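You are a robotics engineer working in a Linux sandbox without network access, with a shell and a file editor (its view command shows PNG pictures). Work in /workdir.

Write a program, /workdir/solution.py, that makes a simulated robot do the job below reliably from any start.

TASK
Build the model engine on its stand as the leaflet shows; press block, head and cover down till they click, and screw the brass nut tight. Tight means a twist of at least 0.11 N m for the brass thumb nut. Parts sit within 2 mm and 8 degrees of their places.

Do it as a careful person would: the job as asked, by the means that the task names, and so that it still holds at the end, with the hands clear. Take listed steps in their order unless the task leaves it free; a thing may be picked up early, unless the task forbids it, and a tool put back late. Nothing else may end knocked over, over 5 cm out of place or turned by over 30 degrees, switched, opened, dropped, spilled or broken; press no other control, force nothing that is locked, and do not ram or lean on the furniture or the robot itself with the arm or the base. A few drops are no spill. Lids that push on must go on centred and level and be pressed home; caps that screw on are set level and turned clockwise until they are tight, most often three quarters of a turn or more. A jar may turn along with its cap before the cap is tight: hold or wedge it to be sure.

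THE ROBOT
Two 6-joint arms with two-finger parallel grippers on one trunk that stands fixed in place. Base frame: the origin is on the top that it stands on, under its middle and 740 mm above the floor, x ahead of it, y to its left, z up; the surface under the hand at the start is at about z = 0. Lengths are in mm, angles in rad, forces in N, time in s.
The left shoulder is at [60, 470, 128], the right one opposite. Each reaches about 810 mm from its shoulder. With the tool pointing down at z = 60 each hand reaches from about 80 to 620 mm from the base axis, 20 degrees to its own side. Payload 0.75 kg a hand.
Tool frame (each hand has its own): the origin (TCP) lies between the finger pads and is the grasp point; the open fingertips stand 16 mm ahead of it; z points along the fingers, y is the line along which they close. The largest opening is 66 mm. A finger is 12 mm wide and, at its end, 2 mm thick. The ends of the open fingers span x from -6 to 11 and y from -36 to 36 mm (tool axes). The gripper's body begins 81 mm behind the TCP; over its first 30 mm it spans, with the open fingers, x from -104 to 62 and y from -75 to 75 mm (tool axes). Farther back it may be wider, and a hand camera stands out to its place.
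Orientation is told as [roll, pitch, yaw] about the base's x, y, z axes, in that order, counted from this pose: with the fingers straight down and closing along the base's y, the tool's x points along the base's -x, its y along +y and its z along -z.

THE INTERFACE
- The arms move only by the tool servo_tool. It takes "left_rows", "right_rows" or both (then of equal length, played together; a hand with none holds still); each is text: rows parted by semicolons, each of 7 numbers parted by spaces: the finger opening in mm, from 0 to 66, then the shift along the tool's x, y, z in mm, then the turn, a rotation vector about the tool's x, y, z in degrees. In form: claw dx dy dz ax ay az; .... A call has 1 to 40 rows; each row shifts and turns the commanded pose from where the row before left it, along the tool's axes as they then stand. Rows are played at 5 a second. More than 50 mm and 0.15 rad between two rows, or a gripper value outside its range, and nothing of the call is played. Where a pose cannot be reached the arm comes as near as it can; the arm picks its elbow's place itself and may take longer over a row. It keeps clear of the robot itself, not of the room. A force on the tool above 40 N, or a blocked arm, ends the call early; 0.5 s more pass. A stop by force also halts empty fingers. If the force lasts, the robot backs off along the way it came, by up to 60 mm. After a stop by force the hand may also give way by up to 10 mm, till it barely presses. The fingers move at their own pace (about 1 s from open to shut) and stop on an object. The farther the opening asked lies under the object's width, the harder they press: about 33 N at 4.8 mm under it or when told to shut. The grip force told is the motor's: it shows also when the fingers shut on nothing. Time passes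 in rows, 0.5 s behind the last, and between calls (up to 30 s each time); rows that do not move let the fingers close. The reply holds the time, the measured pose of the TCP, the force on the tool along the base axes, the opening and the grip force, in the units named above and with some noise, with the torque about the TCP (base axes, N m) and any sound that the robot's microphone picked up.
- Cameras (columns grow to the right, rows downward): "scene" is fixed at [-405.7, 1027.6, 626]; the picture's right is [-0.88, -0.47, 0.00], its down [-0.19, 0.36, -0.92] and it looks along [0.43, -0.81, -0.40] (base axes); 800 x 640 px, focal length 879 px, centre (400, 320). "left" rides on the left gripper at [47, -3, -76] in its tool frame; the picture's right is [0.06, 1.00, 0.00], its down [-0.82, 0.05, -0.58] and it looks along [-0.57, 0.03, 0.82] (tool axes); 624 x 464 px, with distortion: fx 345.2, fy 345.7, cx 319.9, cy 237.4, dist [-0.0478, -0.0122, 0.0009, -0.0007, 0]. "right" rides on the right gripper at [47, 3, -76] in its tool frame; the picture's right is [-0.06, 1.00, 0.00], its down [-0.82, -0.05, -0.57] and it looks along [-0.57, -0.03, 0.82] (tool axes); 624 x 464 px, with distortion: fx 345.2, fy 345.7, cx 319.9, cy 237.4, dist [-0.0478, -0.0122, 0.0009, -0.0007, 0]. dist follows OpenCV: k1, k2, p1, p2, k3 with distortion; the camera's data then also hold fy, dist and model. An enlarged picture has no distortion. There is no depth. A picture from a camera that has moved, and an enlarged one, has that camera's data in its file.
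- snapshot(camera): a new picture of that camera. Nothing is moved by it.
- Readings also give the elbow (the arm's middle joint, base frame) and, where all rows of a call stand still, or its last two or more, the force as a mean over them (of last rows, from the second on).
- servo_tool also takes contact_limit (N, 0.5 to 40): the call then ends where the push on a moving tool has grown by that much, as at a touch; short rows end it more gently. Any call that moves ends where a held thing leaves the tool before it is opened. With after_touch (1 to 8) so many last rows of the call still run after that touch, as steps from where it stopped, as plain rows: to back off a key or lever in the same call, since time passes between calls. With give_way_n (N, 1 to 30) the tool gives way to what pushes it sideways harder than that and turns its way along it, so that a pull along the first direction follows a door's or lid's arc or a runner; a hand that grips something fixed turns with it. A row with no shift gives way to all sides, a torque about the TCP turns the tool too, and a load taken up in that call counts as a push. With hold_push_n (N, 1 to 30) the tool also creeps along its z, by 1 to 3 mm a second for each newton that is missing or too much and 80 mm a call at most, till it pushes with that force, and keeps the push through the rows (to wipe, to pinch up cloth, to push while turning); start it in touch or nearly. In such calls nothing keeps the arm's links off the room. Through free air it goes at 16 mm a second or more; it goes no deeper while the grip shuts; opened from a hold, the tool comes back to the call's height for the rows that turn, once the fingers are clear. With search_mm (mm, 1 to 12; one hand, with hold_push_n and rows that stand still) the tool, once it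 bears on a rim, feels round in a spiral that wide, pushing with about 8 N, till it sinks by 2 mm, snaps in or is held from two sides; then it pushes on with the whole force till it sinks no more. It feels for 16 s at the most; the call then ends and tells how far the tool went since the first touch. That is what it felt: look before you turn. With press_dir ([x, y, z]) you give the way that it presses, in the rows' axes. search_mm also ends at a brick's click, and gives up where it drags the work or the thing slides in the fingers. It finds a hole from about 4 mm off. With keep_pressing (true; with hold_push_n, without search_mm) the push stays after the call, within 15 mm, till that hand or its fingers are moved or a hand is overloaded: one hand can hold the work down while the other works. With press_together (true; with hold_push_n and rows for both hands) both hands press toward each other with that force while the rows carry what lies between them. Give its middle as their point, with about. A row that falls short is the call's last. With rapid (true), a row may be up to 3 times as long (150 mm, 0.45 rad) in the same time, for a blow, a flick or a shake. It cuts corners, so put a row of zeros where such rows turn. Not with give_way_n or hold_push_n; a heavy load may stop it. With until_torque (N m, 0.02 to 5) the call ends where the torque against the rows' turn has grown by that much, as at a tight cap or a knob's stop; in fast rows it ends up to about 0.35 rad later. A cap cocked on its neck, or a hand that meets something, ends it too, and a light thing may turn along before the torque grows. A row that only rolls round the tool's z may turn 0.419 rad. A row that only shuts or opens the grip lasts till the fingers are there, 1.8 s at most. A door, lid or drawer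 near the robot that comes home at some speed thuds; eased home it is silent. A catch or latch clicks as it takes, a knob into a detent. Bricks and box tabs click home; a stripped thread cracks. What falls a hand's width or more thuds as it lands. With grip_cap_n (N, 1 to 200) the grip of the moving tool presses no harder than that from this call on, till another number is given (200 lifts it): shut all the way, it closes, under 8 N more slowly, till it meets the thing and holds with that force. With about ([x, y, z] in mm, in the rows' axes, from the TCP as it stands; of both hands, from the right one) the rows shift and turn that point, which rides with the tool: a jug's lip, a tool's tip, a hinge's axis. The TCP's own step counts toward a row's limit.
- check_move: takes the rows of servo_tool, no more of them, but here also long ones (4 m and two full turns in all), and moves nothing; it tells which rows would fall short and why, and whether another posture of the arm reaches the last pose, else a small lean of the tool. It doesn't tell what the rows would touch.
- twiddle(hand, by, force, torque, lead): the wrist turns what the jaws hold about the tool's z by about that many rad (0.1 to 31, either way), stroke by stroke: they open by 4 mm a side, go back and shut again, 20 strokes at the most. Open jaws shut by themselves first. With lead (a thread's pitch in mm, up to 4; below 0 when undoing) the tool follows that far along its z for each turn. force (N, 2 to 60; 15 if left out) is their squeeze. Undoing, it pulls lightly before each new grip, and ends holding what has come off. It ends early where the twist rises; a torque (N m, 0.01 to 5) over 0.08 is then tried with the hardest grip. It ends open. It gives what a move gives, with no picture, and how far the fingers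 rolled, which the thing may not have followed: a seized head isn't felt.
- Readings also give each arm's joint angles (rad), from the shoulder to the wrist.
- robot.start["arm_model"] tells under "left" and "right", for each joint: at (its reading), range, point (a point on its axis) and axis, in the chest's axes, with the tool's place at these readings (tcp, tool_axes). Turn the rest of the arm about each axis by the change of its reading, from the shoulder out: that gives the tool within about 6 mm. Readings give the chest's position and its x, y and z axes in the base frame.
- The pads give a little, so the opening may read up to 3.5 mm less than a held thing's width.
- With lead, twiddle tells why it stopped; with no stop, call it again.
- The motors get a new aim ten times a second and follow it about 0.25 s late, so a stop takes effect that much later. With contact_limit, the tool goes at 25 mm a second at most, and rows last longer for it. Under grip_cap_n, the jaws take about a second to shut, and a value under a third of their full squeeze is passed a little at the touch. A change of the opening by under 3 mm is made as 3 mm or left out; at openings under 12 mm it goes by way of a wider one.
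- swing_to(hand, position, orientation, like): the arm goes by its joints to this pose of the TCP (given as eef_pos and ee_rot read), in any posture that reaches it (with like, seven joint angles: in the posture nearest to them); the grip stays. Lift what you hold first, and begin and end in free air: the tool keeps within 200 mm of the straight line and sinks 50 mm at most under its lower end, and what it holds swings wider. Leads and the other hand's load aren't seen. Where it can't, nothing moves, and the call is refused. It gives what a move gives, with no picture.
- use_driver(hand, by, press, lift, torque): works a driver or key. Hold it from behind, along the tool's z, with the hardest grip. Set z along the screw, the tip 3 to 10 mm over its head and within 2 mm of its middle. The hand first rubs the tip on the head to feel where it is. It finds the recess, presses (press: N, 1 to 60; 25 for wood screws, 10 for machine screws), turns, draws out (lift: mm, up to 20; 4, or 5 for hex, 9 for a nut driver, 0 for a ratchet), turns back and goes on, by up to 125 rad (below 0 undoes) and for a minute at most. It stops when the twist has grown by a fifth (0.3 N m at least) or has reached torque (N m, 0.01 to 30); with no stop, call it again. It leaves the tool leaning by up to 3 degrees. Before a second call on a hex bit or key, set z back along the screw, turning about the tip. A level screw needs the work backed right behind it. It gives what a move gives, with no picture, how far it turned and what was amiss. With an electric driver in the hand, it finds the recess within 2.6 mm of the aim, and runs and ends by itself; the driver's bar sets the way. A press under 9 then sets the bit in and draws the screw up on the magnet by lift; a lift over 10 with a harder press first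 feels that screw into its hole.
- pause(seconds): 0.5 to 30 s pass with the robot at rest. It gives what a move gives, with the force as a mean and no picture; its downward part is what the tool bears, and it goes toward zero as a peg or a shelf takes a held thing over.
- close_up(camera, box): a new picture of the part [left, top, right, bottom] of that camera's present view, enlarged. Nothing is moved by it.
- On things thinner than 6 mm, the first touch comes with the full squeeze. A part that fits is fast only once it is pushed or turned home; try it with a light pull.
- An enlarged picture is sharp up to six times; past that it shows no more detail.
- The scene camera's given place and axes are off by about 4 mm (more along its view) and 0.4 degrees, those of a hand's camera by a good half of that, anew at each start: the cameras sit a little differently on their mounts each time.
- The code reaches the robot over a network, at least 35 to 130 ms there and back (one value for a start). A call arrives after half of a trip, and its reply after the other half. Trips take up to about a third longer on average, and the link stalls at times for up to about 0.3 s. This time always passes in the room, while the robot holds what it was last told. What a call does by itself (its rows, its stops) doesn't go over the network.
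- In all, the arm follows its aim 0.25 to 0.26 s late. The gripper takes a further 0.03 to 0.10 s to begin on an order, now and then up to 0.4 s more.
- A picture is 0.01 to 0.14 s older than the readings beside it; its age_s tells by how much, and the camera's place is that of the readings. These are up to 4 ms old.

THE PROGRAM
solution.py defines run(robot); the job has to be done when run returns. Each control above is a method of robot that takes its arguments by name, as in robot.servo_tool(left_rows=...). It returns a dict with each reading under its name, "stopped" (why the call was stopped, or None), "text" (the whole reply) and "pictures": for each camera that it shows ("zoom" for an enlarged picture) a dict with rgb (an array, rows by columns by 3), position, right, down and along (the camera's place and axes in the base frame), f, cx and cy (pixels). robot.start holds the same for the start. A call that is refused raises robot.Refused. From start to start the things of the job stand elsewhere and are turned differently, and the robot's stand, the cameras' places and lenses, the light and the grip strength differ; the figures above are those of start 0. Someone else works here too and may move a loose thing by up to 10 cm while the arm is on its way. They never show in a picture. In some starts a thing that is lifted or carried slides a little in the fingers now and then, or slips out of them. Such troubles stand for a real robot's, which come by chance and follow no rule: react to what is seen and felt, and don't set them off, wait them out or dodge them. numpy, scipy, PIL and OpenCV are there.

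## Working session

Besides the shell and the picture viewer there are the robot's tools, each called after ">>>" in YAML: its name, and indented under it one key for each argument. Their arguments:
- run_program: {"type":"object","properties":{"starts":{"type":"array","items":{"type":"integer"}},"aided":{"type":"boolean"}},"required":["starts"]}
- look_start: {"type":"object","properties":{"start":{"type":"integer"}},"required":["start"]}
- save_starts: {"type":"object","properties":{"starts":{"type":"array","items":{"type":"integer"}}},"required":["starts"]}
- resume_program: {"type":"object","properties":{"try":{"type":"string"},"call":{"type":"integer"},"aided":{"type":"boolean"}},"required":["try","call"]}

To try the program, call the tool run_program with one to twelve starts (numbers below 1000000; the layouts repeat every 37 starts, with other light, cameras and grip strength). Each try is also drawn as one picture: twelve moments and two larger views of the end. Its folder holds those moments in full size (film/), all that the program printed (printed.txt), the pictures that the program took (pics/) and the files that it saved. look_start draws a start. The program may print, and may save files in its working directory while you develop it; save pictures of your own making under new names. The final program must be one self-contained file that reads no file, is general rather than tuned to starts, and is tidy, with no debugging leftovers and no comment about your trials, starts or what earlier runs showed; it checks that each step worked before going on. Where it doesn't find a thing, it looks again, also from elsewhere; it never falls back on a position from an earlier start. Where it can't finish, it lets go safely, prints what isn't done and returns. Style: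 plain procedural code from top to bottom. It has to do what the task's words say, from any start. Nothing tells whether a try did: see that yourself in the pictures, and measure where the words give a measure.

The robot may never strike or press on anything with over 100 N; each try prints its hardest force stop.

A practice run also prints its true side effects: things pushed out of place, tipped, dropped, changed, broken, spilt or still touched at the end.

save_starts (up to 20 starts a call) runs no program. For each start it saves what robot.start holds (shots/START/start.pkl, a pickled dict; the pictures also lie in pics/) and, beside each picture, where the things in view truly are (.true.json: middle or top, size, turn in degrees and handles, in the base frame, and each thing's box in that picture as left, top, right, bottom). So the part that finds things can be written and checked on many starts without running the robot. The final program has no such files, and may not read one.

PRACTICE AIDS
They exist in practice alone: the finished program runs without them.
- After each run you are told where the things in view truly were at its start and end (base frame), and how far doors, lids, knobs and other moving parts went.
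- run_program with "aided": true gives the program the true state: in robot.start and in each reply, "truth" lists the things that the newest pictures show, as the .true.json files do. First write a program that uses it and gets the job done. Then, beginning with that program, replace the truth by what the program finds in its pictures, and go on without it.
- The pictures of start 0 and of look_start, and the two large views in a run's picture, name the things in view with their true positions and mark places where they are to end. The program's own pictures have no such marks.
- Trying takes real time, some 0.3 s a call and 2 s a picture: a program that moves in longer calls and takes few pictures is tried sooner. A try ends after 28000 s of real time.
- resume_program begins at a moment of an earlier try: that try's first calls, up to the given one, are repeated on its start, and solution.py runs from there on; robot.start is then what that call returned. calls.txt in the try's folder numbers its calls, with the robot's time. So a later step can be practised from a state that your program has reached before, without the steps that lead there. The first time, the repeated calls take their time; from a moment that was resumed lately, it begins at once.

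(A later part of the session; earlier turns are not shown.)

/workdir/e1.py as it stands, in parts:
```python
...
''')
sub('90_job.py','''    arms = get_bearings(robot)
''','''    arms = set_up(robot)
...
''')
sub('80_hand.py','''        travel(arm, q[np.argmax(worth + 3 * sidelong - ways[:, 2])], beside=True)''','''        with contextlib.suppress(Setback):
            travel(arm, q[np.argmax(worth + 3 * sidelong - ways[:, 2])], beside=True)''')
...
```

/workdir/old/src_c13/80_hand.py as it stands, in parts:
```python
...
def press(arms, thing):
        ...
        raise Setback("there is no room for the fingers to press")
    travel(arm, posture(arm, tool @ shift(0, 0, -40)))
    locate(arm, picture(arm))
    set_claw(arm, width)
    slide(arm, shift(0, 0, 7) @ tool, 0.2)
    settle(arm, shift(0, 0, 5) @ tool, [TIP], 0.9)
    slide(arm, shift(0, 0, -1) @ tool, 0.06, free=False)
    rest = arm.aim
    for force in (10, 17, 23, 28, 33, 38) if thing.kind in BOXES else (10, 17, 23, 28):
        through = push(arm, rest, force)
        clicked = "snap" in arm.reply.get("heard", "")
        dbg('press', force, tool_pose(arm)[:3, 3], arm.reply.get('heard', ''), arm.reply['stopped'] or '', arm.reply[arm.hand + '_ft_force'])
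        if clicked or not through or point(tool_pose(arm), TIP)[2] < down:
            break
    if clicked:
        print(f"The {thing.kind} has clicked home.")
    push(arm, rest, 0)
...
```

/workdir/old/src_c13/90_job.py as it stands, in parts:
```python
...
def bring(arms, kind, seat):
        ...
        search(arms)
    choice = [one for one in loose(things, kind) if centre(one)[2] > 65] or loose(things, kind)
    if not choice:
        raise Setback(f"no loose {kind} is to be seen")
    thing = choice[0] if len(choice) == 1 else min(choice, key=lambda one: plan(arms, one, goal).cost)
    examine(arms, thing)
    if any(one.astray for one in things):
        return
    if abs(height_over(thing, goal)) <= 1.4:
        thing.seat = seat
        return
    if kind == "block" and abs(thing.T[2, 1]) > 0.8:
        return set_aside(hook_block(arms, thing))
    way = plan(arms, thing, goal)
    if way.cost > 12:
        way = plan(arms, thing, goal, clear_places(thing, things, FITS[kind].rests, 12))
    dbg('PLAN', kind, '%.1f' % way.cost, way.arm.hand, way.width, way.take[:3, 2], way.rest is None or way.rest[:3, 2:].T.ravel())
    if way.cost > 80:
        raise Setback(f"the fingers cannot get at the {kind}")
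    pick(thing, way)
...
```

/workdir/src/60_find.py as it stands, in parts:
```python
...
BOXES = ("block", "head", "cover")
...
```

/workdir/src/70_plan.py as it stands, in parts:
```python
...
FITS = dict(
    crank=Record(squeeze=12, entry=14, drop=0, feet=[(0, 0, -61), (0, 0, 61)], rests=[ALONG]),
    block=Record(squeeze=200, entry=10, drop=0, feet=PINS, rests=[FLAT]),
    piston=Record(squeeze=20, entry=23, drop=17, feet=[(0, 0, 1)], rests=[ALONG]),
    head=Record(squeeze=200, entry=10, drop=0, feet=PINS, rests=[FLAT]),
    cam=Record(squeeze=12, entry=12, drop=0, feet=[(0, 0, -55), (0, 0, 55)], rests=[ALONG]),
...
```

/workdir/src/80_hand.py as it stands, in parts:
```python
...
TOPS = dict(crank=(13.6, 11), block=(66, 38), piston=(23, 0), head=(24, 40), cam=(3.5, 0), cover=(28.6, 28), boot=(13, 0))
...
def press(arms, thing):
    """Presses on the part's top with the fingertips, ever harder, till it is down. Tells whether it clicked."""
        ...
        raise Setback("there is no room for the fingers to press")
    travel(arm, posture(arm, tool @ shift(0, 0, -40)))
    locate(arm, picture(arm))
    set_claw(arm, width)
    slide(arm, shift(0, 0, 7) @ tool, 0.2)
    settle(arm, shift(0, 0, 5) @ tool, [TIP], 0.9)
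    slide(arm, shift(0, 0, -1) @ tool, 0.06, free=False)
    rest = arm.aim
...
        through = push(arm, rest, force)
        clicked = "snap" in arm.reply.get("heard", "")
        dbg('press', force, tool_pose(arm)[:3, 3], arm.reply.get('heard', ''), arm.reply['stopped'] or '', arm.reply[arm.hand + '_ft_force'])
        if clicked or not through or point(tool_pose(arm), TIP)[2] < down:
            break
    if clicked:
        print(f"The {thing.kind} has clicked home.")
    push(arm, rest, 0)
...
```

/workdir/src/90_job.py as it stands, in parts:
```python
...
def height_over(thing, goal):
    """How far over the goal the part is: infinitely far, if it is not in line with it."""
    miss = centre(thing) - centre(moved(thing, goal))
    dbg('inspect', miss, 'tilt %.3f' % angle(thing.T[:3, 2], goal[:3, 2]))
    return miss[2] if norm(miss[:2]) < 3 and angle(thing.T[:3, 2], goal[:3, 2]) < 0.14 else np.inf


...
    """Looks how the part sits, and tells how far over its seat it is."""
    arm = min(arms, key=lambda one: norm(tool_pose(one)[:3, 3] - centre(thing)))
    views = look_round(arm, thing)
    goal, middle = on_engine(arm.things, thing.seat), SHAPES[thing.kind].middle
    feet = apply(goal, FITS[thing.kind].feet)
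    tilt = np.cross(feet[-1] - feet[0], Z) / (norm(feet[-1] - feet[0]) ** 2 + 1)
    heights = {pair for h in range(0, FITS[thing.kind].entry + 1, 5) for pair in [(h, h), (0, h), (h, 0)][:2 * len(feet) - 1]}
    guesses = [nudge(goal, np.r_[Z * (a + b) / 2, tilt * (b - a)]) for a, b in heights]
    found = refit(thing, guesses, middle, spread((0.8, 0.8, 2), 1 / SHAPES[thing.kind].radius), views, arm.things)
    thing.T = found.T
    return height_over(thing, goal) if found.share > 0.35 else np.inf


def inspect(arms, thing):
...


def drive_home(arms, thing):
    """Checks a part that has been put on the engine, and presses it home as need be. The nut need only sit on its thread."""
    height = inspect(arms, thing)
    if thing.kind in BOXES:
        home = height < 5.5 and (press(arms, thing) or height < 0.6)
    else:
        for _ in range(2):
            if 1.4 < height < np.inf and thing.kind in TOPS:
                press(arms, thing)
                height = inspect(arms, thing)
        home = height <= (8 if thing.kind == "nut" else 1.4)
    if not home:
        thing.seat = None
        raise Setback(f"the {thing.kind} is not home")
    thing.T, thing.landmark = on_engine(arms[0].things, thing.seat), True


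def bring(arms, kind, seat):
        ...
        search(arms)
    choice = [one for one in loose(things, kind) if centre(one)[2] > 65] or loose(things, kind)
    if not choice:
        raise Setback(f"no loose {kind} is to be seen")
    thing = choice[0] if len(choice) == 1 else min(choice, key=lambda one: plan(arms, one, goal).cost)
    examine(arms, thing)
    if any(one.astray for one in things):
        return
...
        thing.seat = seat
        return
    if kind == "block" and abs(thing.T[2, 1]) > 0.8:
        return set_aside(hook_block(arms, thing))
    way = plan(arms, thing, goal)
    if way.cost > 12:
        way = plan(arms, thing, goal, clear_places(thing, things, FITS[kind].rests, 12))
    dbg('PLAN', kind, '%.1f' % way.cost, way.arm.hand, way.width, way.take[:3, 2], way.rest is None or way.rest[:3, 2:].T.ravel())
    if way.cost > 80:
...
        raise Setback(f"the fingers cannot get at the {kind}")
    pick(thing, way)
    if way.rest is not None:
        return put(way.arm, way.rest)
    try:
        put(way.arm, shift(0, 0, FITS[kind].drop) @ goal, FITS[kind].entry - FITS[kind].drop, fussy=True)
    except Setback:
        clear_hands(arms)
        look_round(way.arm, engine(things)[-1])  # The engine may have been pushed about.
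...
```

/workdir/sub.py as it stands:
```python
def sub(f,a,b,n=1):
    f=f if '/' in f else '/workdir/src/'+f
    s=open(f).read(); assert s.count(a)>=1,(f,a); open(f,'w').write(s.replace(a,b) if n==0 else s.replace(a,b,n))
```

View /workdir/v/a.png

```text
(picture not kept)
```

```bash
cd /workdir && cp -r src old/src_c13 && python - <<'E'
exec(open('sub.py').read())
sub('80_hand.py','''    for force in (10, 17, 23, 28, 33, 38) if thing.kind in BOXES else (10, 17, 23, 28):''','''    for force in (10, 17, 23, 28, 33, 38) if thing.kind in (*BOXES, "piston") else (10, 17, 23, 28):''')
sub('90_job.py','''        if 1.4 < height < np.inf and thing.kind in TOPS:
            press(arms, thing)
            height = inspect(arms, thing)
''','''        for _ in range(2):
            if 1.4 < height < np.inf and thing.kind in TOPS:
                press(arms, thing)
                height = inspect(arms, thing)
''')
sub('90_job.py','''    height = inspect(arms, thing)
    if height == np.inf:
        height = inspect(arms, thing)
    if thing.kind in BOXES:''','''    height = inspect(arms, thing)
    if thing.kind in BOXES:''')
sub('90_job.py','''def inspect(arms, thing):
    """Looks how the part sits, and tells how far over its seat it is."""
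''','''def gauge(arms, thing):
    """Looks how the part sits, and tells how far over its seat it is."""
''')
sub('90_job.py','''def drive_home(arms, thing):''','''def inspect(arms, thing):
    """The same, with a second look if the first does not show the part in line with its seat."""
    height = gauge(arms, thing)
    return height if height < np.inf else gauge(arms, thing)


def drive_home(arms, thing):''')
sub('90_job.py','''    if abs(height_over(thing, goal)) <= 1.4:
        thing.seat = seat
        return
''','''    height = abs(height_over(thing, goal))
    if height <= 1.4:
        thing.seat = seat
        return
''')
sub('90_job.py','''    if way.cost > 80:
        raise''','''    if way.cost > 80:
        thing.seat = seat if height < FITS[kind].entry else None  # What is stuck in its seat may yet be pressed home.
        raise''')
E
sed -n 1,95p src/90_job.py; cd runs/063_start157/pics; python - <<'E'
import glob,cv2,numpy as np
fs=sorted(glob.glob('*.png'),key=lambda f:int(f.split('_')[0]))
L=[]
for i,f in enumerate(fs):
    if 'zoom' in f:
        im=cv2.imread(f,cv2.IMREAD_REDUCED_COLOR_4).astype(float); b,g,r=np.moveaxis(im,2,0); h,w=b.shape
        if ((r>2*g)&(r>2*b))[h//3:2*h//3,w//3:2*w//3].mean()>0.3: L.append(int(f.split('_')[0]))
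print(L)
a=[x for x in L if x>550][0]
S=[f for f in fs if 'zoom' not in f and int(f.split('_')[0])>=a-1][:30]
A=[]
for f in S:
    im=cv2.resize(cv2.imread(f)[:360],(312,180)); cv2.putText(im,f[:-4],(5,173),0,0.5,(0,255,255),1); A.append(im)
cv2.imwrite('/workdir/v/a.png',np.vstack([np.hstack(A[k:k+6]) for k in range(0,30,6)]))
E
```

```text
# ---------------------------------------------------------------------------------------------------------------------
# The job
# ---------------------------------------------------------------------------------------------------------------------

def height_over(thing, goal):
    """How far over the goal the part is: infinitely far, if it is not in line with it."""
    miss = centre(thing) - centre(moved(thing, goal))
    dbg('inspect', miss, 'tilt %.3f' % angle(thing.T[:3, 2], goal[:3, 2]))
    return miss[2] if norm(miss[:2]) < 3 and angle(thing.T[:3, 2], goal[:3, 2]) < 0.14 else np.inf


def gauge(arms, thing):
    """Looks how the part sits, and tells how far over its seat it is."""
    arm = min(arms, key=lambda one: norm(tool_pose(one)[:3, 3] - centre(thing)))
    views = look_round(arm, thing)
    goal, middle = on_engine(arm.things, thing.seat), SHAPES[thing.kind].middle
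    feet = apply(goal, FITS[thing.kind].feet)
    tilt = np.cross(feet[-1] - feet[0], Z) / (norm(feet[-1] - feet[0]) ** 2 + 1)
    heights = {pair for h in range(0, FITS[thing.kind].entry + 1, 5) for pair in [(h, h), (0, h), (h, 0)][:2 * len(feet) - 1]}
    guesses = [nudge(goal, np.r_[Z * (a + b) / 2, tilt * (b - a)]) for a, b in heights]
    found = refit(thing, guesses, middle, spread((0.8, 0.8, 2), 1 / SHAPES[thing.kind].radius), views, arm.things)
    thing.T = found.T
    return height_over(thing, goal) if found.share > 0.35 else np.inf


def inspect(arms, thing):
    """The same, with a second look if the first does not show the part in line with its seat."""
    height = gauge(arms, thing)
    return height if height < np.inf else gauge(arms, thing)


def drive_home(arms, thing):
    """Checks a part that has been put on the engine, and presses it home as need be. The nut need only sit on its thread."""
    height = inspect(arms, thing)
    if thing.kind in BOXES:
        home = height < 5.5 and (press(arms, thing) or height < 0.6)
    else:
        for _ in range(2):
            if 1.4 < height < np.inf and thing.kind in TOPS:
                press(arms, thing)
                height = inspect(arms, thing)
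        home = height <= (8 if thing.kind == "nut" else 1.4)
    if not home:
        thing.seat = None
        raise Setback(f"the {thing.kind} is not home")
    thing.T, thing.landmark = on_engine(arms[0].things, thing.seat), True


def bring(arms, kind, seat):
    """Puts the handiest part of this kind on the seat, or does what brings that one move nearer."""
    things = arms[0].things
    goal = on_engine(things, seat)
    if not loose(things, kind):
        search(arms)
    choice = [one for one in loose(things, kind) if centre(one)[2] > 65] or loose(things, kind)
    if not choice:
        raise Setback(f"no loose {kind} is to be seen")
    thing = choice[0] if len(choice) == 1 else min(choice, key=lambda one: plan(arms, one, goal).cost)
    examine(arms, thing)
    if any(one.astray for one in things):
        return
    height = abs(height_over(thing, goal))
    if height <= 1.4:
        thing.seat = seat
        return
    if kind == "block" and abs(thing.T[2, 1]) > 0.8:
        return set_aside(hook_block(arms, thing))
    way = plan(arms, thing, goal)
    if way.cost > 12:
        way = plan(arms, thing, goal, clear_places(thing, things, FITS[kind].rests, 12))
    dbg('PLAN', kind, '%.1f' % way.cost, way.arm.hand, way.width, way.take[:3, 2], way.rest is None or way.rest[:3, 2:].T.ravel())
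    if way.cost > 80:
        thing.seat = seat if height < FITS[kind].entry else None  # What is stuck in its seat may yet be pressed home.
        raise Setback(f"the fingers cannot get at the {kind}")
    pick(thing, way)
    if way.rest is not None:
        return put(way.arm, way.rest)
    try:
        put(way.arm, shift(0, 0, FITS[kind].drop) @ goal, FITS[kind].entry - FITS[kind].drop, fussy=True)
    except Setback:
        clear_hands(arms)
        look_round(way.arm, engine(things)[-1])  # The engine may have been pushed about.
        raise
    thing.seat = seat


def clear_hands(arms):
    for arm in arms:
        if arm.held:
            set_aside(arm)
        elif arm.claw < 66:
            let_go(arm)


def fit_part(arms, kind, seat):
[634, 637, 641, 678, 681, 684, 720, 723, 738, 740, 744, 746, 767, 770, 839, 842, 874, 892, 895, 923, 940, 943, 1093, 1096, 1372, 1375, 1378, 1381, 1384, 1387, 1390, 1393]
```

View /workdir/v/a.png

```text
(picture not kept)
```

```bash
cd /workdir && python final.py && cp solution.py old/solution_064.py && grep -cE "dbg|show\(|truth|LOG" solution.py; python -c "import solution"
```

```text
unused top: {'run'}
2082 lines; long: []
0
```

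>>> run_program:
  starts: [161,188,191,192,195,196,199,200,203,204]

```text
start 161: the program ran to its end; ended at 1727 s after 1121 calls; force stops 0; side effects: none; picture: runs/064_start161/film.png
truly, at the start (base frame, mm): crankshaft middle [185.0, 223.0, 34.0], turned -90.0 degrees; piston middle [112.0, 290.0, 36.0], turned -90.0 degrees; piston middle [112.0, 242.0, 36.0], turned -90.0 degrees; piston middle [232.0, 154.0, 22.0], turned -91.0 degrees; piston middle [58.0, 159.0, 23.0], turned -133.0 degrees; camshaft middle [158.0, -208.0, 25.0], turned -90.0 degrees; camshaft middle [208.0, -208.0, 25.0], turned -90.0 degrees; spark plug boot middle [77.0, -295.0, 23.0], turned 132.0 degrees; spark plug boot middle [242.0, -234.0, 23.0], turned -24.0 degrees; spark plug boot middle [29.0, -216.0, 7.0], turned 102.0 degrees; spark plug boot middle [102.0, -256.0, 25.0], turned -90.0 degrees; air cleaner middle [365.0, -274.0, 17.0], turned -49.0 degrees; cylinder block middle [290.0, 223.0, 48.0], turned -90.0 degrees; cylinder head middle [311.0, 45.0, 39.0], turned -90.0 degrees; cam cover middle [320.0, -135.0, 24.0], turned -90.0 degrees; brass thumb nut middle [253.0, -149.0, 17.0], turned 103.0 degrees
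truly, at the end (base frame, mm): crankshaft middle [149.0, 6.0, 68.0], turned -90.0 degrees; camshaft middle [135.0, -2.0, 167.0], turned -90.0 degrees; camshaft middle [163.0, -3.0, 167.0], turned -90.0 degrees; spark plug boot middle [149.0, 19.0, 189.0], turned -110.0 degrees; spark plug boot middle [149.0, 47.0, 189.0], turned -145.0 degrees; spark plug boot middle [149.0, -36.0, 189.0], turned 75.0 degrees; spark plug boot middle [149.0, -9.0, 189.0], turned 7.0 degrees; air cleaner middle [207.0, 6.0, 171.0], turned -26.0 degrees; cylinder block middle [149.0, 6.0, 106.0], turned -90.0 degrees; cylinder head middle [172.0, 6.0, 163.0], turned -90.0 degrees; cam cover middle [149.0, 6.0, 172.0], turned -90.0 degrees; brass thumb nut middle [207.0, 6.0, 185.0], turned 47.0 degrees; engine leaflet middle [494.0, 24.0, 133.0], turned -88.0 degrees; folded blue t-shirt middle [160.0, 703.0, 31.0], turned -89.0 degrees
The block has clicked home.
The head has clicked home.
Setback: the cover has moved
The cover has clicked home.
The nut has taken a twist of 0.16 N m.
All parts are fitted.
The nut is tight.

start 188: the program ran to its end; ended at 1968 s after 1285 calls; force stops 0; side effects: none; picture: runs/064_start188/film.png
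truly, at the start (base frame, mm): crankshaft middle [313.0, 247.0, 28.0], turned 85.0 degrees; piston middle [212.0, 290.0, 36.0], turned -90.0 degrees; piston middle [212.0, 242.0, 36.0], turned -90.0 degrees; piston middle [140.0, 122.0, 11.0], turned 9.0 degrees; piston middle [364.0, -70.0, 21.0], turned -117.0 degrees; camshaft middle [199.0, -329.0, 14.0], turned -158.0 degrees; camshaft middle [308.0, -208.0, 25.0], turned -90.0 degrees; spark plug boot middle [235.0, -115.0, 23.0], turned 115.0 degrees; spark plug boot middle [157.0, -144.0, 13.0], turned -67.0 degrees; spark plug boot middle [267.0, -243.0, 23.0], turned 165.0 degrees; spark plug boot middle [235.0, -248.0, 23.0], turned -64.0 degrees; air cleaner middle [482.0, -278.0, 14.0], turned -153.0 degrees; cylinder block middle [425.0, 198.0, 37.0], turned 88.0 degrees; cylinder head middle [411.0, 45.0, 39.0], turned -90.0 degrees; cam cover middle [420.0, -135.0, 24.0], turned -90.0 degrees; brass thumb nut middle [294.0, -303.0, 17.0], turned 100.0 degrees
truly, at the end (base frame, mm): crankshaft middle [250.0, 5.0, 68.0], turned -89.0 degrees; camshaft middle [236.0, -3.0, 167.0], turned -90.0 degrees; camshaft middle [264.0, -2.0, 167.0], turned -90.0 degrees; spark plug boot middle [250.0, -36.0, 189.0], turned 106.0 degrees; spark plug boot middle [250.0, 48.0, 189.0], turned -23.0 degrees; spark plug boot middle [250.0, -8.0, 189.0], turned -81.0 degrees; spark plug boot middle [250.0, 20.0, 189.0], turned -143.0 degrees; air cleaner middle [308.0, 7.0, 171.0], turned -150.0 degrees; cylinder block middle [250.0, 6.0, 106.0], turned -90.0 degrees; cylinder head middle [273.0, 6.0, 163.0], turned -90.0 degrees; cam cover middle [250.0, 6.0, 172.0], turned -90.0 degrees; brass thumb nut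 middle [308.0, 6.0, 185.0], turned -28.0 degrees; engine project board middle [320.0, 5.0, 20.0], turned -90.0 degrees; engine stand middle [265.0, 6.0, 76.0], turned -90.0 degrees
The block has clicked home.
The head has clicked home.
The cover has clicked home.
The nut has taken a twist of 0.17 N m.
All parts are fitted.
The nut is tight.

start 191: the program ran to its end; ended at 1796 s after 1182 calls; force stops 0; side effects: none; picture: runs/064_start191/film.png
truly, at the start (base frame, mm): crankshaft middle [285.0, 223.0, 34.0], turned -90.0 degrees; piston middle [212.0, 290.0, 36.0], turned -90.0 degrees; piston middle [212.0, 242.0, 36.0], turned -90.0 degrees; piston middle [465.0, 265.0, 22.0], turned -119.0 degrees; piston middle [165.0, 199.0, 21.0], turned 128.0 degrees; camshaft middle [258.0, -208.0, 25.0], turned -90.0 degrees; camshaft middle [308.0, -208.0, 25.0], turned -90.0 degrees; spark plug boot middle [260.0, -114.0, 23.0], turned 129.0 degrees; spark plug boot middle [202.0, -172.0, 25.0], turned -90.0 degrees; spark plug boot middle [207.0, -364.0, 13.0], turned 144.0 degrees; spark plug boot middle [187.0, -280.0, 23.0], turned 178.0 degrees; air cleaner middle [366.0, -262.0, 17.0], turned -17.0 degrees; cylinder block middle [390.0, 223.0, 48.0], turned -90.0 degrees; cylinder head middle [411.0, 45.0, 39.0], turned -90.0 degrees; cam cover middle [412.0, -105.0, 24.0], turned -113.0 degrees; brass thumb nut middle [163.0, -217.0, 12.0], turned 7.0 degrees
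truly, at the end (base frame, mm): crankshaft middle [249.0, 5.0, 68.0], turned -89.0 degrees; camshaft middle [235.0, -3.0, 167.0], turned -89.0 degrees; camshaft middle [264.0, -2.0, 167.0], turned -89.0 degrees; spark plug boot middle [249.0, 48.0, 189.0], turned 137.0 degrees; spark plug boot middle [250.0, -8.0, 189.0], turned -143.0 degrees; spark plug boot middle [250.0, -36.0, 189.0], turned 103.0 degrees; spark plug boot middle [249.0, 20.0, 189.0], turned 39.0 degrees; air cleaner middle [308.0, 7.0, 171.0], turned 77.0 degrees; cylinder block middle [249.0, 6.0, 106.0], turned -89.0 degrees; cylinder head middle [272.0, 7.0, 163.0], turned -89.0 degrees; cam cover middle [249.0, 6.0, 172.0], turned -89.0 degrees; brass thumb nut middle [307.0, 7.0, 185.0], turned -102.0 degrees; engine leaflet middle [586.0, -67.0, 133.0], turned -89.0 degrees; engine project board middle [320.0, 5.0, 20.0], turned -90.0 degrees; engine stand middle [264.0, 6.0, 76.0], turned -89.0 degrees
The block has clicked home.
The head has clicked home.
The cover has clicked home.
The nut has taken a twist of 0.16 N m.
All parts are fitted.
The nut is tight.

start 192: the program ran to its end; ended at 2003 s after 1296 calls; force stops 0; side effects: none; picture: runs/064_start192/film.png
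truly, at the start (base frame, mm): crankshaft middle [285.0, 223.0, 34.0], turned -90.0 degrees; piston middle [212.0, 290.0, 36.0], turned -90.0 degrees; piston middle [212.0, 242.0, 36.0], turned -90.0 degrees; piston middle [179.0, 152.0, 22.0], turned -19.0 degrees; piston middle [378.0, 324.0, 22.0], turned 81.0 degrees; camshaft middle [258.0, -209.0, 25.0], turned -90.0 degrees; camshaft middle [361.0, -148.0, 19.0], turned -87.0 degrees; spark plug boot middle [230.0, -114.0, 23.0], turned 56.0 degrees; spark plug boot middle [365.0, -26.0, 23.0], turned 74.0 degrees; spark plug boot middle [202.0, -214.0, 25.0], turned -90.0 degrees; spark plug boot middle [223.0, -258.0, 23.0], turned 0.0 degrees; air cleaner middle [442.0, -297.0, 17.0], turned -66.0 degrees; cylinder block middle [390.0, 223.0, 48.0], turned -90.0 degrees; cylinder head middle [409.0, 68.0, 39.0], turned 95.0 degrees; cam cover middle [420.0, -135.0, 24.0], turned -90.0 degrees; brass thumb nut middle [354.0, -309.0, 17.0], turned -37.0 degrees
truly, at the end (base frame, mm): crankshaft middle [250.0, 8.0, 68.0], turned -90.0 degrees; camshaft middle [236.0, -2.0, 167.0], turned -90.0 degrees; spark plug boot middle [251.0, 49.0, 189.0], turned 88.0 degrees; spark plug boot middle [249.0, -34.0, 189.0], turned 3.0 degrees; spark plug boot middle [250.0, 21.0, 189.0], turned -178.0 degrees; spark plug boot middle [250.0, -7.0, 189.0], turned -48.0 degrees; air cleaner middle [308.0, 6.0, 171.0], turned -175.0 degrees; cylinder block middle [250.0, 7.0, 106.0], turned -90.0 degrees; cylinder head middle [273.0, 7.0, 163.0], turned -90.0 degrees; cam cover middle [250.0, 7.0, 172.0], turned -90.0 degrees; brass thumb nut middle [308.0, 7.0, 185.0], turned 72.0 degrees; engine project board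 middle [320.0, 5.0, 20.0], turned -90.0 degrees
The block has clicked home.
Setback: the piston is not home
Setback: the fingers cannot get at the piston
Setback: the piston has moved
Setback: the piston is not where it was
The head has clicked home.
The cover has clicked home.
The nut has taken a twist of 0.19 N m.
All parts are fitted.
The nut is tight.

start 195: the program ran to its end; ended at 1763 s after 1102 calls; force stops 0; side effects: none; picture: runs/064_start195/film.png
truly, at the start (base frame, mm): crankshaft middle [285.0, 223.0, 34.0], turned -90.0 degrees; piston middle [212.0, 327.0, 23.0], turned -114.0 degrees; piston middle [212.0, 242.0, 36.0], turned -90.0 degrees; piston middle [162.0, 119.0, 23.0], turned -4.0 degrees; piston middle [455.0, 246.0, 22.0], turned -141.0 degrees; camshaft middle [258.0, -208.0, 25.0], turned -90.0 degrees; camshaft middle [308.0, -208.0, 25.0], turned -90.0 degrees; spark plug boot middle [353.0, -188.0, 23.0], turned -142.0 degrees; spark plug boot middle [474.0, -298.0, 13.0], turned 30.0 degrees; spark plug boot middle [225.0, -202.0, 23.0], turned -122.0 degrees; spark plug boot middle [212.0, -312.0, 23.0], turned 96.0 degrees; air cleaner middle [382.0, -275.0, 17.0], turned 169.0 degrees; cylinder block middle [390.0, 223.0, 48.0], turned -90.0 degrees; cylinder head middle [411.0, 45.0, 39.0], turned -90.0 degrees; cam cover middle [420.0, -135.0, 24.0], turned -90.0 degrees; brass thumb nut middle [355.0, -68.0, 17.0], turned 9.0 degrees
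truly, at the end (base frame, mm): crankshaft middle [249.0, 7.0, 68.0], turned -90.0 degrees; camshaft middle [234.0, -3.0, 167.0], turned -90.0 degrees; camshaft middle [262.0, -3.0, 167.0], turned -90.0 degrees; spark plug boot middle [249.0, 48.0, 189.0], turned 165.0 degrees; spark plug boot middle [248.0, -8.0, 189.0], turned -6.0 degrees; spark plug boot middle [248.0, -36.0, 189.0], turned -162.0 degrees; spark plug boot middle [249.0, 20.0, 189.0], turned -23.0 degrees; air cleaner middle [307.0, 6.0, 171.0], turned -63.0 degrees; cylinder block middle [249.0, 6.0, 106.0], turned -90.0 degrees; cylinder head middle [271.0, 6.0, 163.0], turned -90.0 degrees; cam cover middle [249.0, 6.0, 172.0], turned -90.0 degrees; brass thumb nut middle [307.0, 6.0, 185.0], turned -18.0 degrees; engine project board middle [320.0, 5.0, 20.0], turned -90.0 degrees; engine stand middle [264.0, 6.0, 76.0], turned -90.0 degrees
Setback: the block has moved
The block has clicked home.
The head has clicked home.
The cover has clicked home.
The nut has taken a twist of 0.17 N m.
All parts are fitted.
The nut is tight.

start 196: the program ran to its end; ended at 1953 s after 1286 calls; force stops 0; side effects: none; picture: runs/064_start196/film.png
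truly, at the start (base frame, mm): crankshaft middle [335.0, 173.0, 34.0], turned -90.0 degrees; piston middle [301.0, 176.0, 30.0], turned 80.0 degrees; piston middle [330.0, 277.0, 17.0], turned -124.0 degrees; piston middle [232.0, 288.0, 23.0], turned 176.0 degrees; piston middle [298.0, 126.0, 28.0], turned -108.0 degrees; camshaft middle [308.0, -258.0, 25.0], turned -90.0 degrees; camshaft middle [358.0, -258.0, 25.0], turned -90.0 degrees; spark plug boot middle [493.0, -325.0, 23.0], turned 15.0 degrees; spark plug boot middle [291.0, -169.0, 23.0], turned 175.0 degrees; spark plug boot middle [252.0, -264.0, 25.0], turned -90.0 degrees; spark plug boot middle [244.0, -349.0, 23.0], turned 82.0 degrees; air cleaner middle [310.0, -380.0, 13.0], turned -135.0 degrees; cylinder block middle [440.0, 173.0, 48.0], turned -90.0 degrees; cylinder head middle [461.0, -5.0, 39.0], turned -90.0 degrees; cam cover middle [459.0, -162.0, 24.0], turned -48.0 degrees; brass thumb nut middle [556.0, -272.0, 7.0], turned 59.0 degrees
truly, at the end (base frame, mm): crankshaft middle [297.0, -47.0, 68.0], turned -89.0 degrees; spark plug boot middle [297.0, -5.0, 189.0], turned -2.0 degrees; spark plug boot middle [298.0, -61.0, 189.0], turned 160.0 degrees; spark plug boot middle [298.0, -88.0, 189.0], turned -51.0 degrees; spark plug boot middle [298.0, -32.0, 189.0], turned -159.0 degrees; air cleaner middle [356.0, -46.0, 171.0], turned -46.0 degrees; cylinder block middle [297.0, -47.0, 106.0], turned -90.0 degrees; cylinder head middle [320.0, -46.0, 163.0], turned -90.0 degrees; cam cover middle [297.0, -47.0, 172.0], turned -90.0 degrees; brass thumb nut middle [355.0, -46.0, 185.0], turned 31.0 degrees; engine stand middle [312.0, -46.0, 76.0], turned -90.0 degrees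; engine project board middle [370.0, -45.0, 20.0], turned -90.0 degrees
Setback: the block has moved
The block has clicked home.
The head has clicked home.
The cover has clicked home.
The nut has taken a twist of 0.20 N m.
All parts are fitted.
The nut is tight.

start 199: the program ran to its end; ended at 1743 s after 1141 calls; force stops 0; side effects: none; picture: runs/064_start199/film.png
truly, at the start (base frame, mm): crankshaft middle [285.0, 223.0, 34.0], turned -90.0 degrees; piston middle [165.0, 286.0, 14.0], turned -115.0 degrees; piston middle [212.0, 242.0, 36.0], turned -90.0 degrees; piston middle [453.0, 241.0, 22.0], turned 126.0 degrees; piston middle [173.0, 214.0, 22.0], turned -1.0 degrees; camshaft middle [258.0, -208.0, 25.0], turned -90.0 degrees; camshaft middle [308.0, -208.0, 25.0], turned -90.0 degrees; spark plug boot middle [281.0, -391.0, 7.0], turned 8.0 degrees; spark plug boot middle [268.0, 124.0, 23.0], turned 116.0 degrees; spark plug boot middle [226.0, -218.0, 23.0], turned 3.0 degrees; spark plug boot middle [190.0, -311.0, 23.0], turned 62.0 degrees; air cleaner middle [404.0, -292.0, 17.0], turned 93.0 degrees; cylinder block middle [394.0, 158.0, 37.0], turned 175.0 degrees; cylinder head middle [411.0, 45.0, 39.0], turned -90.0 degrees; cam cover middle [420.0, -135.0, 24.0], turned -90.0 degrees; brass thumb nut middle [157.0, -226.0, 7.0], turned -161.0 degrees
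truly, at the end (base frame, mm): crankshaft middle [249.0, 5.0, 68.0], turned -90.0 degrees; camshaft middle [235.0, -3.0, 167.0], turned -90.0 degrees; camshaft middle [262.0, -3.0, 167.0], turned -90.0 degrees; spark plug boot middle [249.0, -36.0, 189.0], turned 100.0 degrees; spark plug boot middle [249.0, 48.0, 189.0], turned 130.0 degrees; spark plug boot middle [249.0, -9.0, 189.0], turned -55.0 degrees; spark plug boot middle [248.0, 19.0, 189.0], turned -75.0 degrees; air cleaner middle [307.0, 7.0, 171.0], turned -9.0 degrees; cylinder block middle [249.0, 6.0, 106.0], turned -90.0 degrees; cylinder head middle [271.0, 6.0, 163.0], turned -90.0 degrees; cam cover middle [249.0, 6.0, 172.0], turned -90.0 degrees; brass thumb nut middle [307.0, 6.0, 185.0], turned 93.0 degrees; folded blue t-shirt middle [260.0, 703.0, 31.0], turned -89.0 degrees; folded blue t-shirt middle [263.0, 707.0, 10.0], turned -91.0 degrees; engine project board middle [320.0, 5.0, 20.0], turned -90.0 degrees; engine stand middle [264.0, 6.0, 76.0], turned -90.0 degrees
The block has clicked home.
The head has clicked home.
The cover has clicked home.
The nut has taken a twist of 0.17 N m.
All parts are fitted.
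The nut is tight.

start 200: the program ran to its end; ended at 1888 s after 1174 calls; force stops 0; side effects: none; picture: runs/064_start200/film.png
truly, at the start (base frame, mm): crankshaft middle [185.0, 223.0, 34.0], turned -90.0 degrees; piston middle [80.0, 299.0, 21.0], turned -162.0 degrees; piston middle [112.0, 242.0, 36.0], turned -90.0 degrees; piston middle [354.0, 249.0, 22.0], turned -148.0 degrees; piston middle [174.0, 332.0, 23.0], turned -6.0 degrees; camshaft middle [158.0, -208.0, 25.0], turned -90.0 degrees; camshaft middle [208.0, -208.0, 25.0], turned -90.0 degrees; spark plug boot middle [251.0, -88.0, 23.0], turned 144.0 degrees; spark plug boot middle [223.0, -321.0, 13.0], turned -70.0 degrees; spark plug boot middle [102.0, -214.0, 25.0], turned -90.0 degrees; spark plug boot middle [118.0, -310.0, 23.0], turned 31.0 degrees; air cleaner middle [385.0, -257.0, 13.0], turned 168.0 degrees; cylinder block middle [290.0, 223.0, 48.0], turned -90.0 degrees; cylinder head middle [311.0, 45.0, 39.0], turned -90.0 degrees; cam cover middle [320.0, -135.0, 24.0], turned -90.0 degrees; brass thumb nut middle [313.0, -305.0, 17.0], turned 165.0 degrees
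truly, at the end (base frame, mm): crankshaft middle [149.0, 5.0, 68.0], turned -90.0 degrees; camshaft middle [135.0, -4.0, 167.0], turned -91.0 degrees; spark plug boot middle [150.0, 46.0, 189.0], turned 92.0 degrees; spark plug boot middle [150.0, -37.0, 189.0], turned 18.0 degrees; spark plug boot middle [150.0, -9.0, 189.0], turned -51.0 degrees; spark plug boot middle [150.0, 19.0, 189.0], turned -75.0 degrees; air cleaner middle [208.0, 4.0, 171.0], turned 163.0 degrees; cylinder block middle [150.0, 5.0, 106.0], turned -90.0 degrees; cylinder head middle [172.0, 4.0, 163.0], turned -90.0 degrees; cam cover middle [150.0, 5.0, 172.0], turned -90.0 degrees; brass thumb nut middle [208.0, 4.0, 185.0], turned 128.0 degrees; engine leaflet middle [491.0, 17.0, 133.0], turned -89.0 degrees
The block has clicked home.
Setback: the piston has moved
Setback: the piston is not where it was
The head has clicked home.
The cover has clicked home.
The nut has taken a twist of 0.20 N m.
All parts are fitted.
The nut is tight.

start 203: the program ran to its end; ended at 1887 s after 1190 calls; force stops 0; side effects: none; picture: runs/064_start203/film.png
truly, at the start (base frame, mm): crankshaft middle [285.0, 223.0, 34.0], turned -90.0 degrees; piston middle [224.0, 348.0, 11.0], turned -85.0 degrees; piston middle [212.0, 242.0, 36.0], turned -90.0 degrees; piston middle [174.0, 126.0, 22.0], turned 5.0 degrees; piston middle [212.0, 146.0, 36.0], turned -90.0 degrees; camshaft middle [258.0, -209.0, 25.0], turned -90.0 degrees; camshaft middle [331.0, -185.0, 19.0], turned 54.0 degrees; spark plug boot middle [192.0, -326.0, 13.0], turned -163.0 degrees; spark plug boot middle [173.0, -186.0, 23.0], turned 16.0 degrees; spark plug boot middle [202.0, -214.0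, 25.0], turned -90.0 degrees; spark plug boot middle [219.0, -293.0, 23.0], turned -138.0 degrees; air cleaner middle [322.0, -329.0, 13.0], turned 172.0 degrees; cylinder block middle [390.0, 223.0, 48.0], turned -90.0 degrees; cylinder head middle [411.0, 45.0, 39.0], turned -90.0 degrees; cam cover middle [420.0, -135.0, 24.0], turned -90.0 degrees; brass thumb nut middle [361.0, -73.0, 17.0], turned 78.0 degrees
truly, at the end (base frame, mm): crankshaft middle [248.0, 7.0, 68.0], turned -90.0 degrees; camshaft middle [262.0, -2.0, 167.0], turned -90.0 degrees; camshaft middle [235.0, -2.0, 167.0], turned -90.0 degrees; spark plug boot middle [248.0, -8.0, 189.0], turned -77.0 degrees; spark plug boot middle [248.0, 20.0, 189.0], turned -74.0 degrees; spark plug boot middle [249.0, -36.0, 189.0], turned -66.0 degrees; spark plug boot middle [248.0, 48.0, 189.0], turned -9.0 degrees; air cleaner middle [306.0, 6.0, 171.0], turned -89.0 degrees; cylinder block middle [248.0, 6.0, 106.0], turned -90.0 degrees; cylinder head middle [271.0, 6.0, 163.0], turned -90.0 degrees; cam cover middle [248.0, 6.0, 172.0], turned -90.0 degrees; brass thumb nut middle [306.0, 6.0, 185.0], turned 55.0 degrees; folded blue t-shirt middle [260.0, 703.0, 31.0], turned -89.0 degrees; folded blue t-shirt middle [263.0, 707.0, 10.0], turned -91.0 degrees; engine project board middle [320.0, 5.0, 20.0], turned -90.0 degrees; engine stand middle [263.0, 6.0, 76.0], turned -90.0 degrees
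The block has clicked home.
The head has clicked home.
The cover has clicked home.
The nut has taken a twist of 0.19 N m.
All parts are fitted.
The nut is tight.

start 204: the program ran to its end; ended at 1713 s after 1129 calls; force stops 0; side effects: none; picture: runs/064_start204/film.png
truly, at the start (base frame, mm): crankshaft middle [285.0, 223.0, 34.0], turned -90.0 degrees; piston middle [212.0, 290.0, 36.0], turned -90.0 degrees; piston middle [212.0, 242.0, 36.0], turned -90.0 degrees; piston middle [171.0, 117.0, 22.0], turned 6.0 degrees; piston middle [172.0, 314.0, 22.0], turned 24.0 degrees; camshaft middle [258.0, -209.0, 25.0], turned -90.0 degrees; camshaft middle [308.0, -209.0, 25.0], turned -90.0 degrees; spark plug boot middle [114.0, -131.0, 7.0], turned 161.0 degrees; spark plug boot middle [270.0, -321.0, 13.0], turned 41.0 degrees; spark plug boot middle [212.0, -288.0, 23.0], turned -94.0 degrees; spark plug boot middle [202.0, -256.0, 25.0], turned -90.0 degrees; air cleaner middle [365.0, -320.0, 16.0], turned -178.0 degrees; cylinder block middle [390.0, 223.0, 48.0], turned -90.0 degrees; cylinder head middle [411.0, 45.0, 39.0], turned -90.0 degrees; cam cover middle [420.0, -135.0, 24.0], turned -90.0 degrees; brass thumb nut middle [362.0, -209.0, 17.0], turned 126.0 degrees
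truly, at the end (base frame, mm): crankshaft middle [249.0, 4.0, 68.0], turned -90.0 degrees; camshaft middle [234.0, -4.0, 167.0], turned -90.0 degrees; camshaft middle [262.0, -3.0, 167.0], turned -90.0 degrees; spark plug boot middle [248.0, -37.0, 189.0], turned 177.0 degrees; spark plug boot middle [249.0, -8.0, 189.0], turned 144.0 degrees; spark plug boot middle [248.0, 47.0, 189.0], turned 20.0 degrees; spark plug boot middle [249.0, 20.0, 189.0], turned 165.0 degrees; air cleaner middle [307.0, 6.0, 171.0], turned -81.0 degrees; cylinder block middle [248.0, 5.0, 106.0], turned -90.0 degrees; cylinder head middle [271.0, 5.0, 163.0], turned -90.0 degrees; cam cover middle [248.0, 5.0, 172.0], turned -90.0 degrees; brass thumb nut middle [306.0, 5.0, 185.0], turned -95.0 degrees; engine project board middle [320.0, 5.0, 20.0], turned -90.0 degrees; engine stand middle [263.0, 5.0, 76.0], turned -90.0 degrees; engine leaflet middle [593.0, 51.0, 133.0], turned -90.0 degrees
The block has clicked home.
The head has clicked home.
The cover has clicked home.
The nut has taken a twist of 0.18 N m.
All parts are fitted.
The nut is tight.
```

```bash
cd /workdir; cat > hid.py <<'E'
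"""For each try: the last clear wide picture of the open block, and the wide picture with most brass gear at the end."""
import sys,glob,cv2,numpy as np
A=[]
for d in sorted(sum((glob.glob(f'runs/{p}*') for p in sys.argv[1:]),[])):
    fs=sorted(glob.glob(d+'/pics/*.png'),key=lambda f:int(f.split('/')[-1].split('_')[0]))
    best=(0,None); gear=(0,None)
    for i,f in enumerate(fs):
        if 'zoom' in f or 'scene' in f: continue
        im=cv2.imread(f,cv2.IMREAD_REDUCED_COLOR_2).astype(float); b,g,r=np.moveaxis(im,2,0)
        blue=((b>1.2*g)&(b>1.4*r)).astype(np.uint8)
        cs,h=cv2.findContours(blue,cv2.RETR_EXTERNAL,cv2.CHAIN_APPROX_SIMPLE)
        if not cs: continue
        c=max(cs,key=cv2.contourArea); m=np.zeros_like(blue); cv2.fillConvexPoly(m,cv2.convexHull(c),1)
        grey=((abs(b-g)<0.12*g)&(abs(r-g)<0.12*g)&(g>85)&(m>0)).astype(np.uint8)
        grey=cv2.morphologyEx(grey,cv2.MORPH_OPEN,np.ones((5,5)))
        k=[cv2.contourArea(x) for x in cv2.findContours(grey,0,2)[0] if cv2.contourArea(x)>60 and cv2.contourArea(x)>0.8*cv2.arcLength(x,True)**2/4/np.pi]
        if min(len(k),4)+i/1e4>best[0]: best=(min(len(k),4)+i/1e4,f)
        brass=((b<0.45*g)&(r>1.1*g)&(r<1.6*g)&(g>50)&(cv2.dilate(m,np.ones((41,41)))>0)).astype(np.uint8)
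        a=cv2.morphologyEx(brass,cv2.MORPH_OPEN,np.ones((7,7))).sum()*(cv2.contourArea(c)>500)
        if 0.4*len(fs)<i<0.72*len(fs) and a>gear[0]: gear=(a,f)
    for _,f in best,gear:
        im=cv2.resize(cv2.imread(f)[:340],(460,250)); cv2.putText(im,d[-3:]+' '+f.split('/')[-1][:-4],(5,243),0,0.6,(0,255,255),2); A.append(im)
while len(A)%4: A.append(0*A[0])
cv2.imwrite('v/hid.png',np.vstack([np.hstack(A[k:k+4]) for k in range(0,len(A),4)]))
E
python hid.py 064; cmp solution.py old/solution_064.py && echo same
```

```text
same[ WARN:0@4.423] global loadsave.cpp:275 findDecoder imread_(''): can't open/read file: check file path/integrity
Traceback (most recent call last):
  File "/workdir/hid.py", line 22, in <module>
    im=cv2.resize(cv2.imread(f)[:340],(460,250)); cv2.putText(im,d[-3:]+' '+f.split('/')[-1][:-4],(5,243),0,0.6,(0,255,255),2); A.append(im)
                  ~~~~~~~~~~~~~^^^^^^
TypeError: 'NoneType' object is not subscriptable
```

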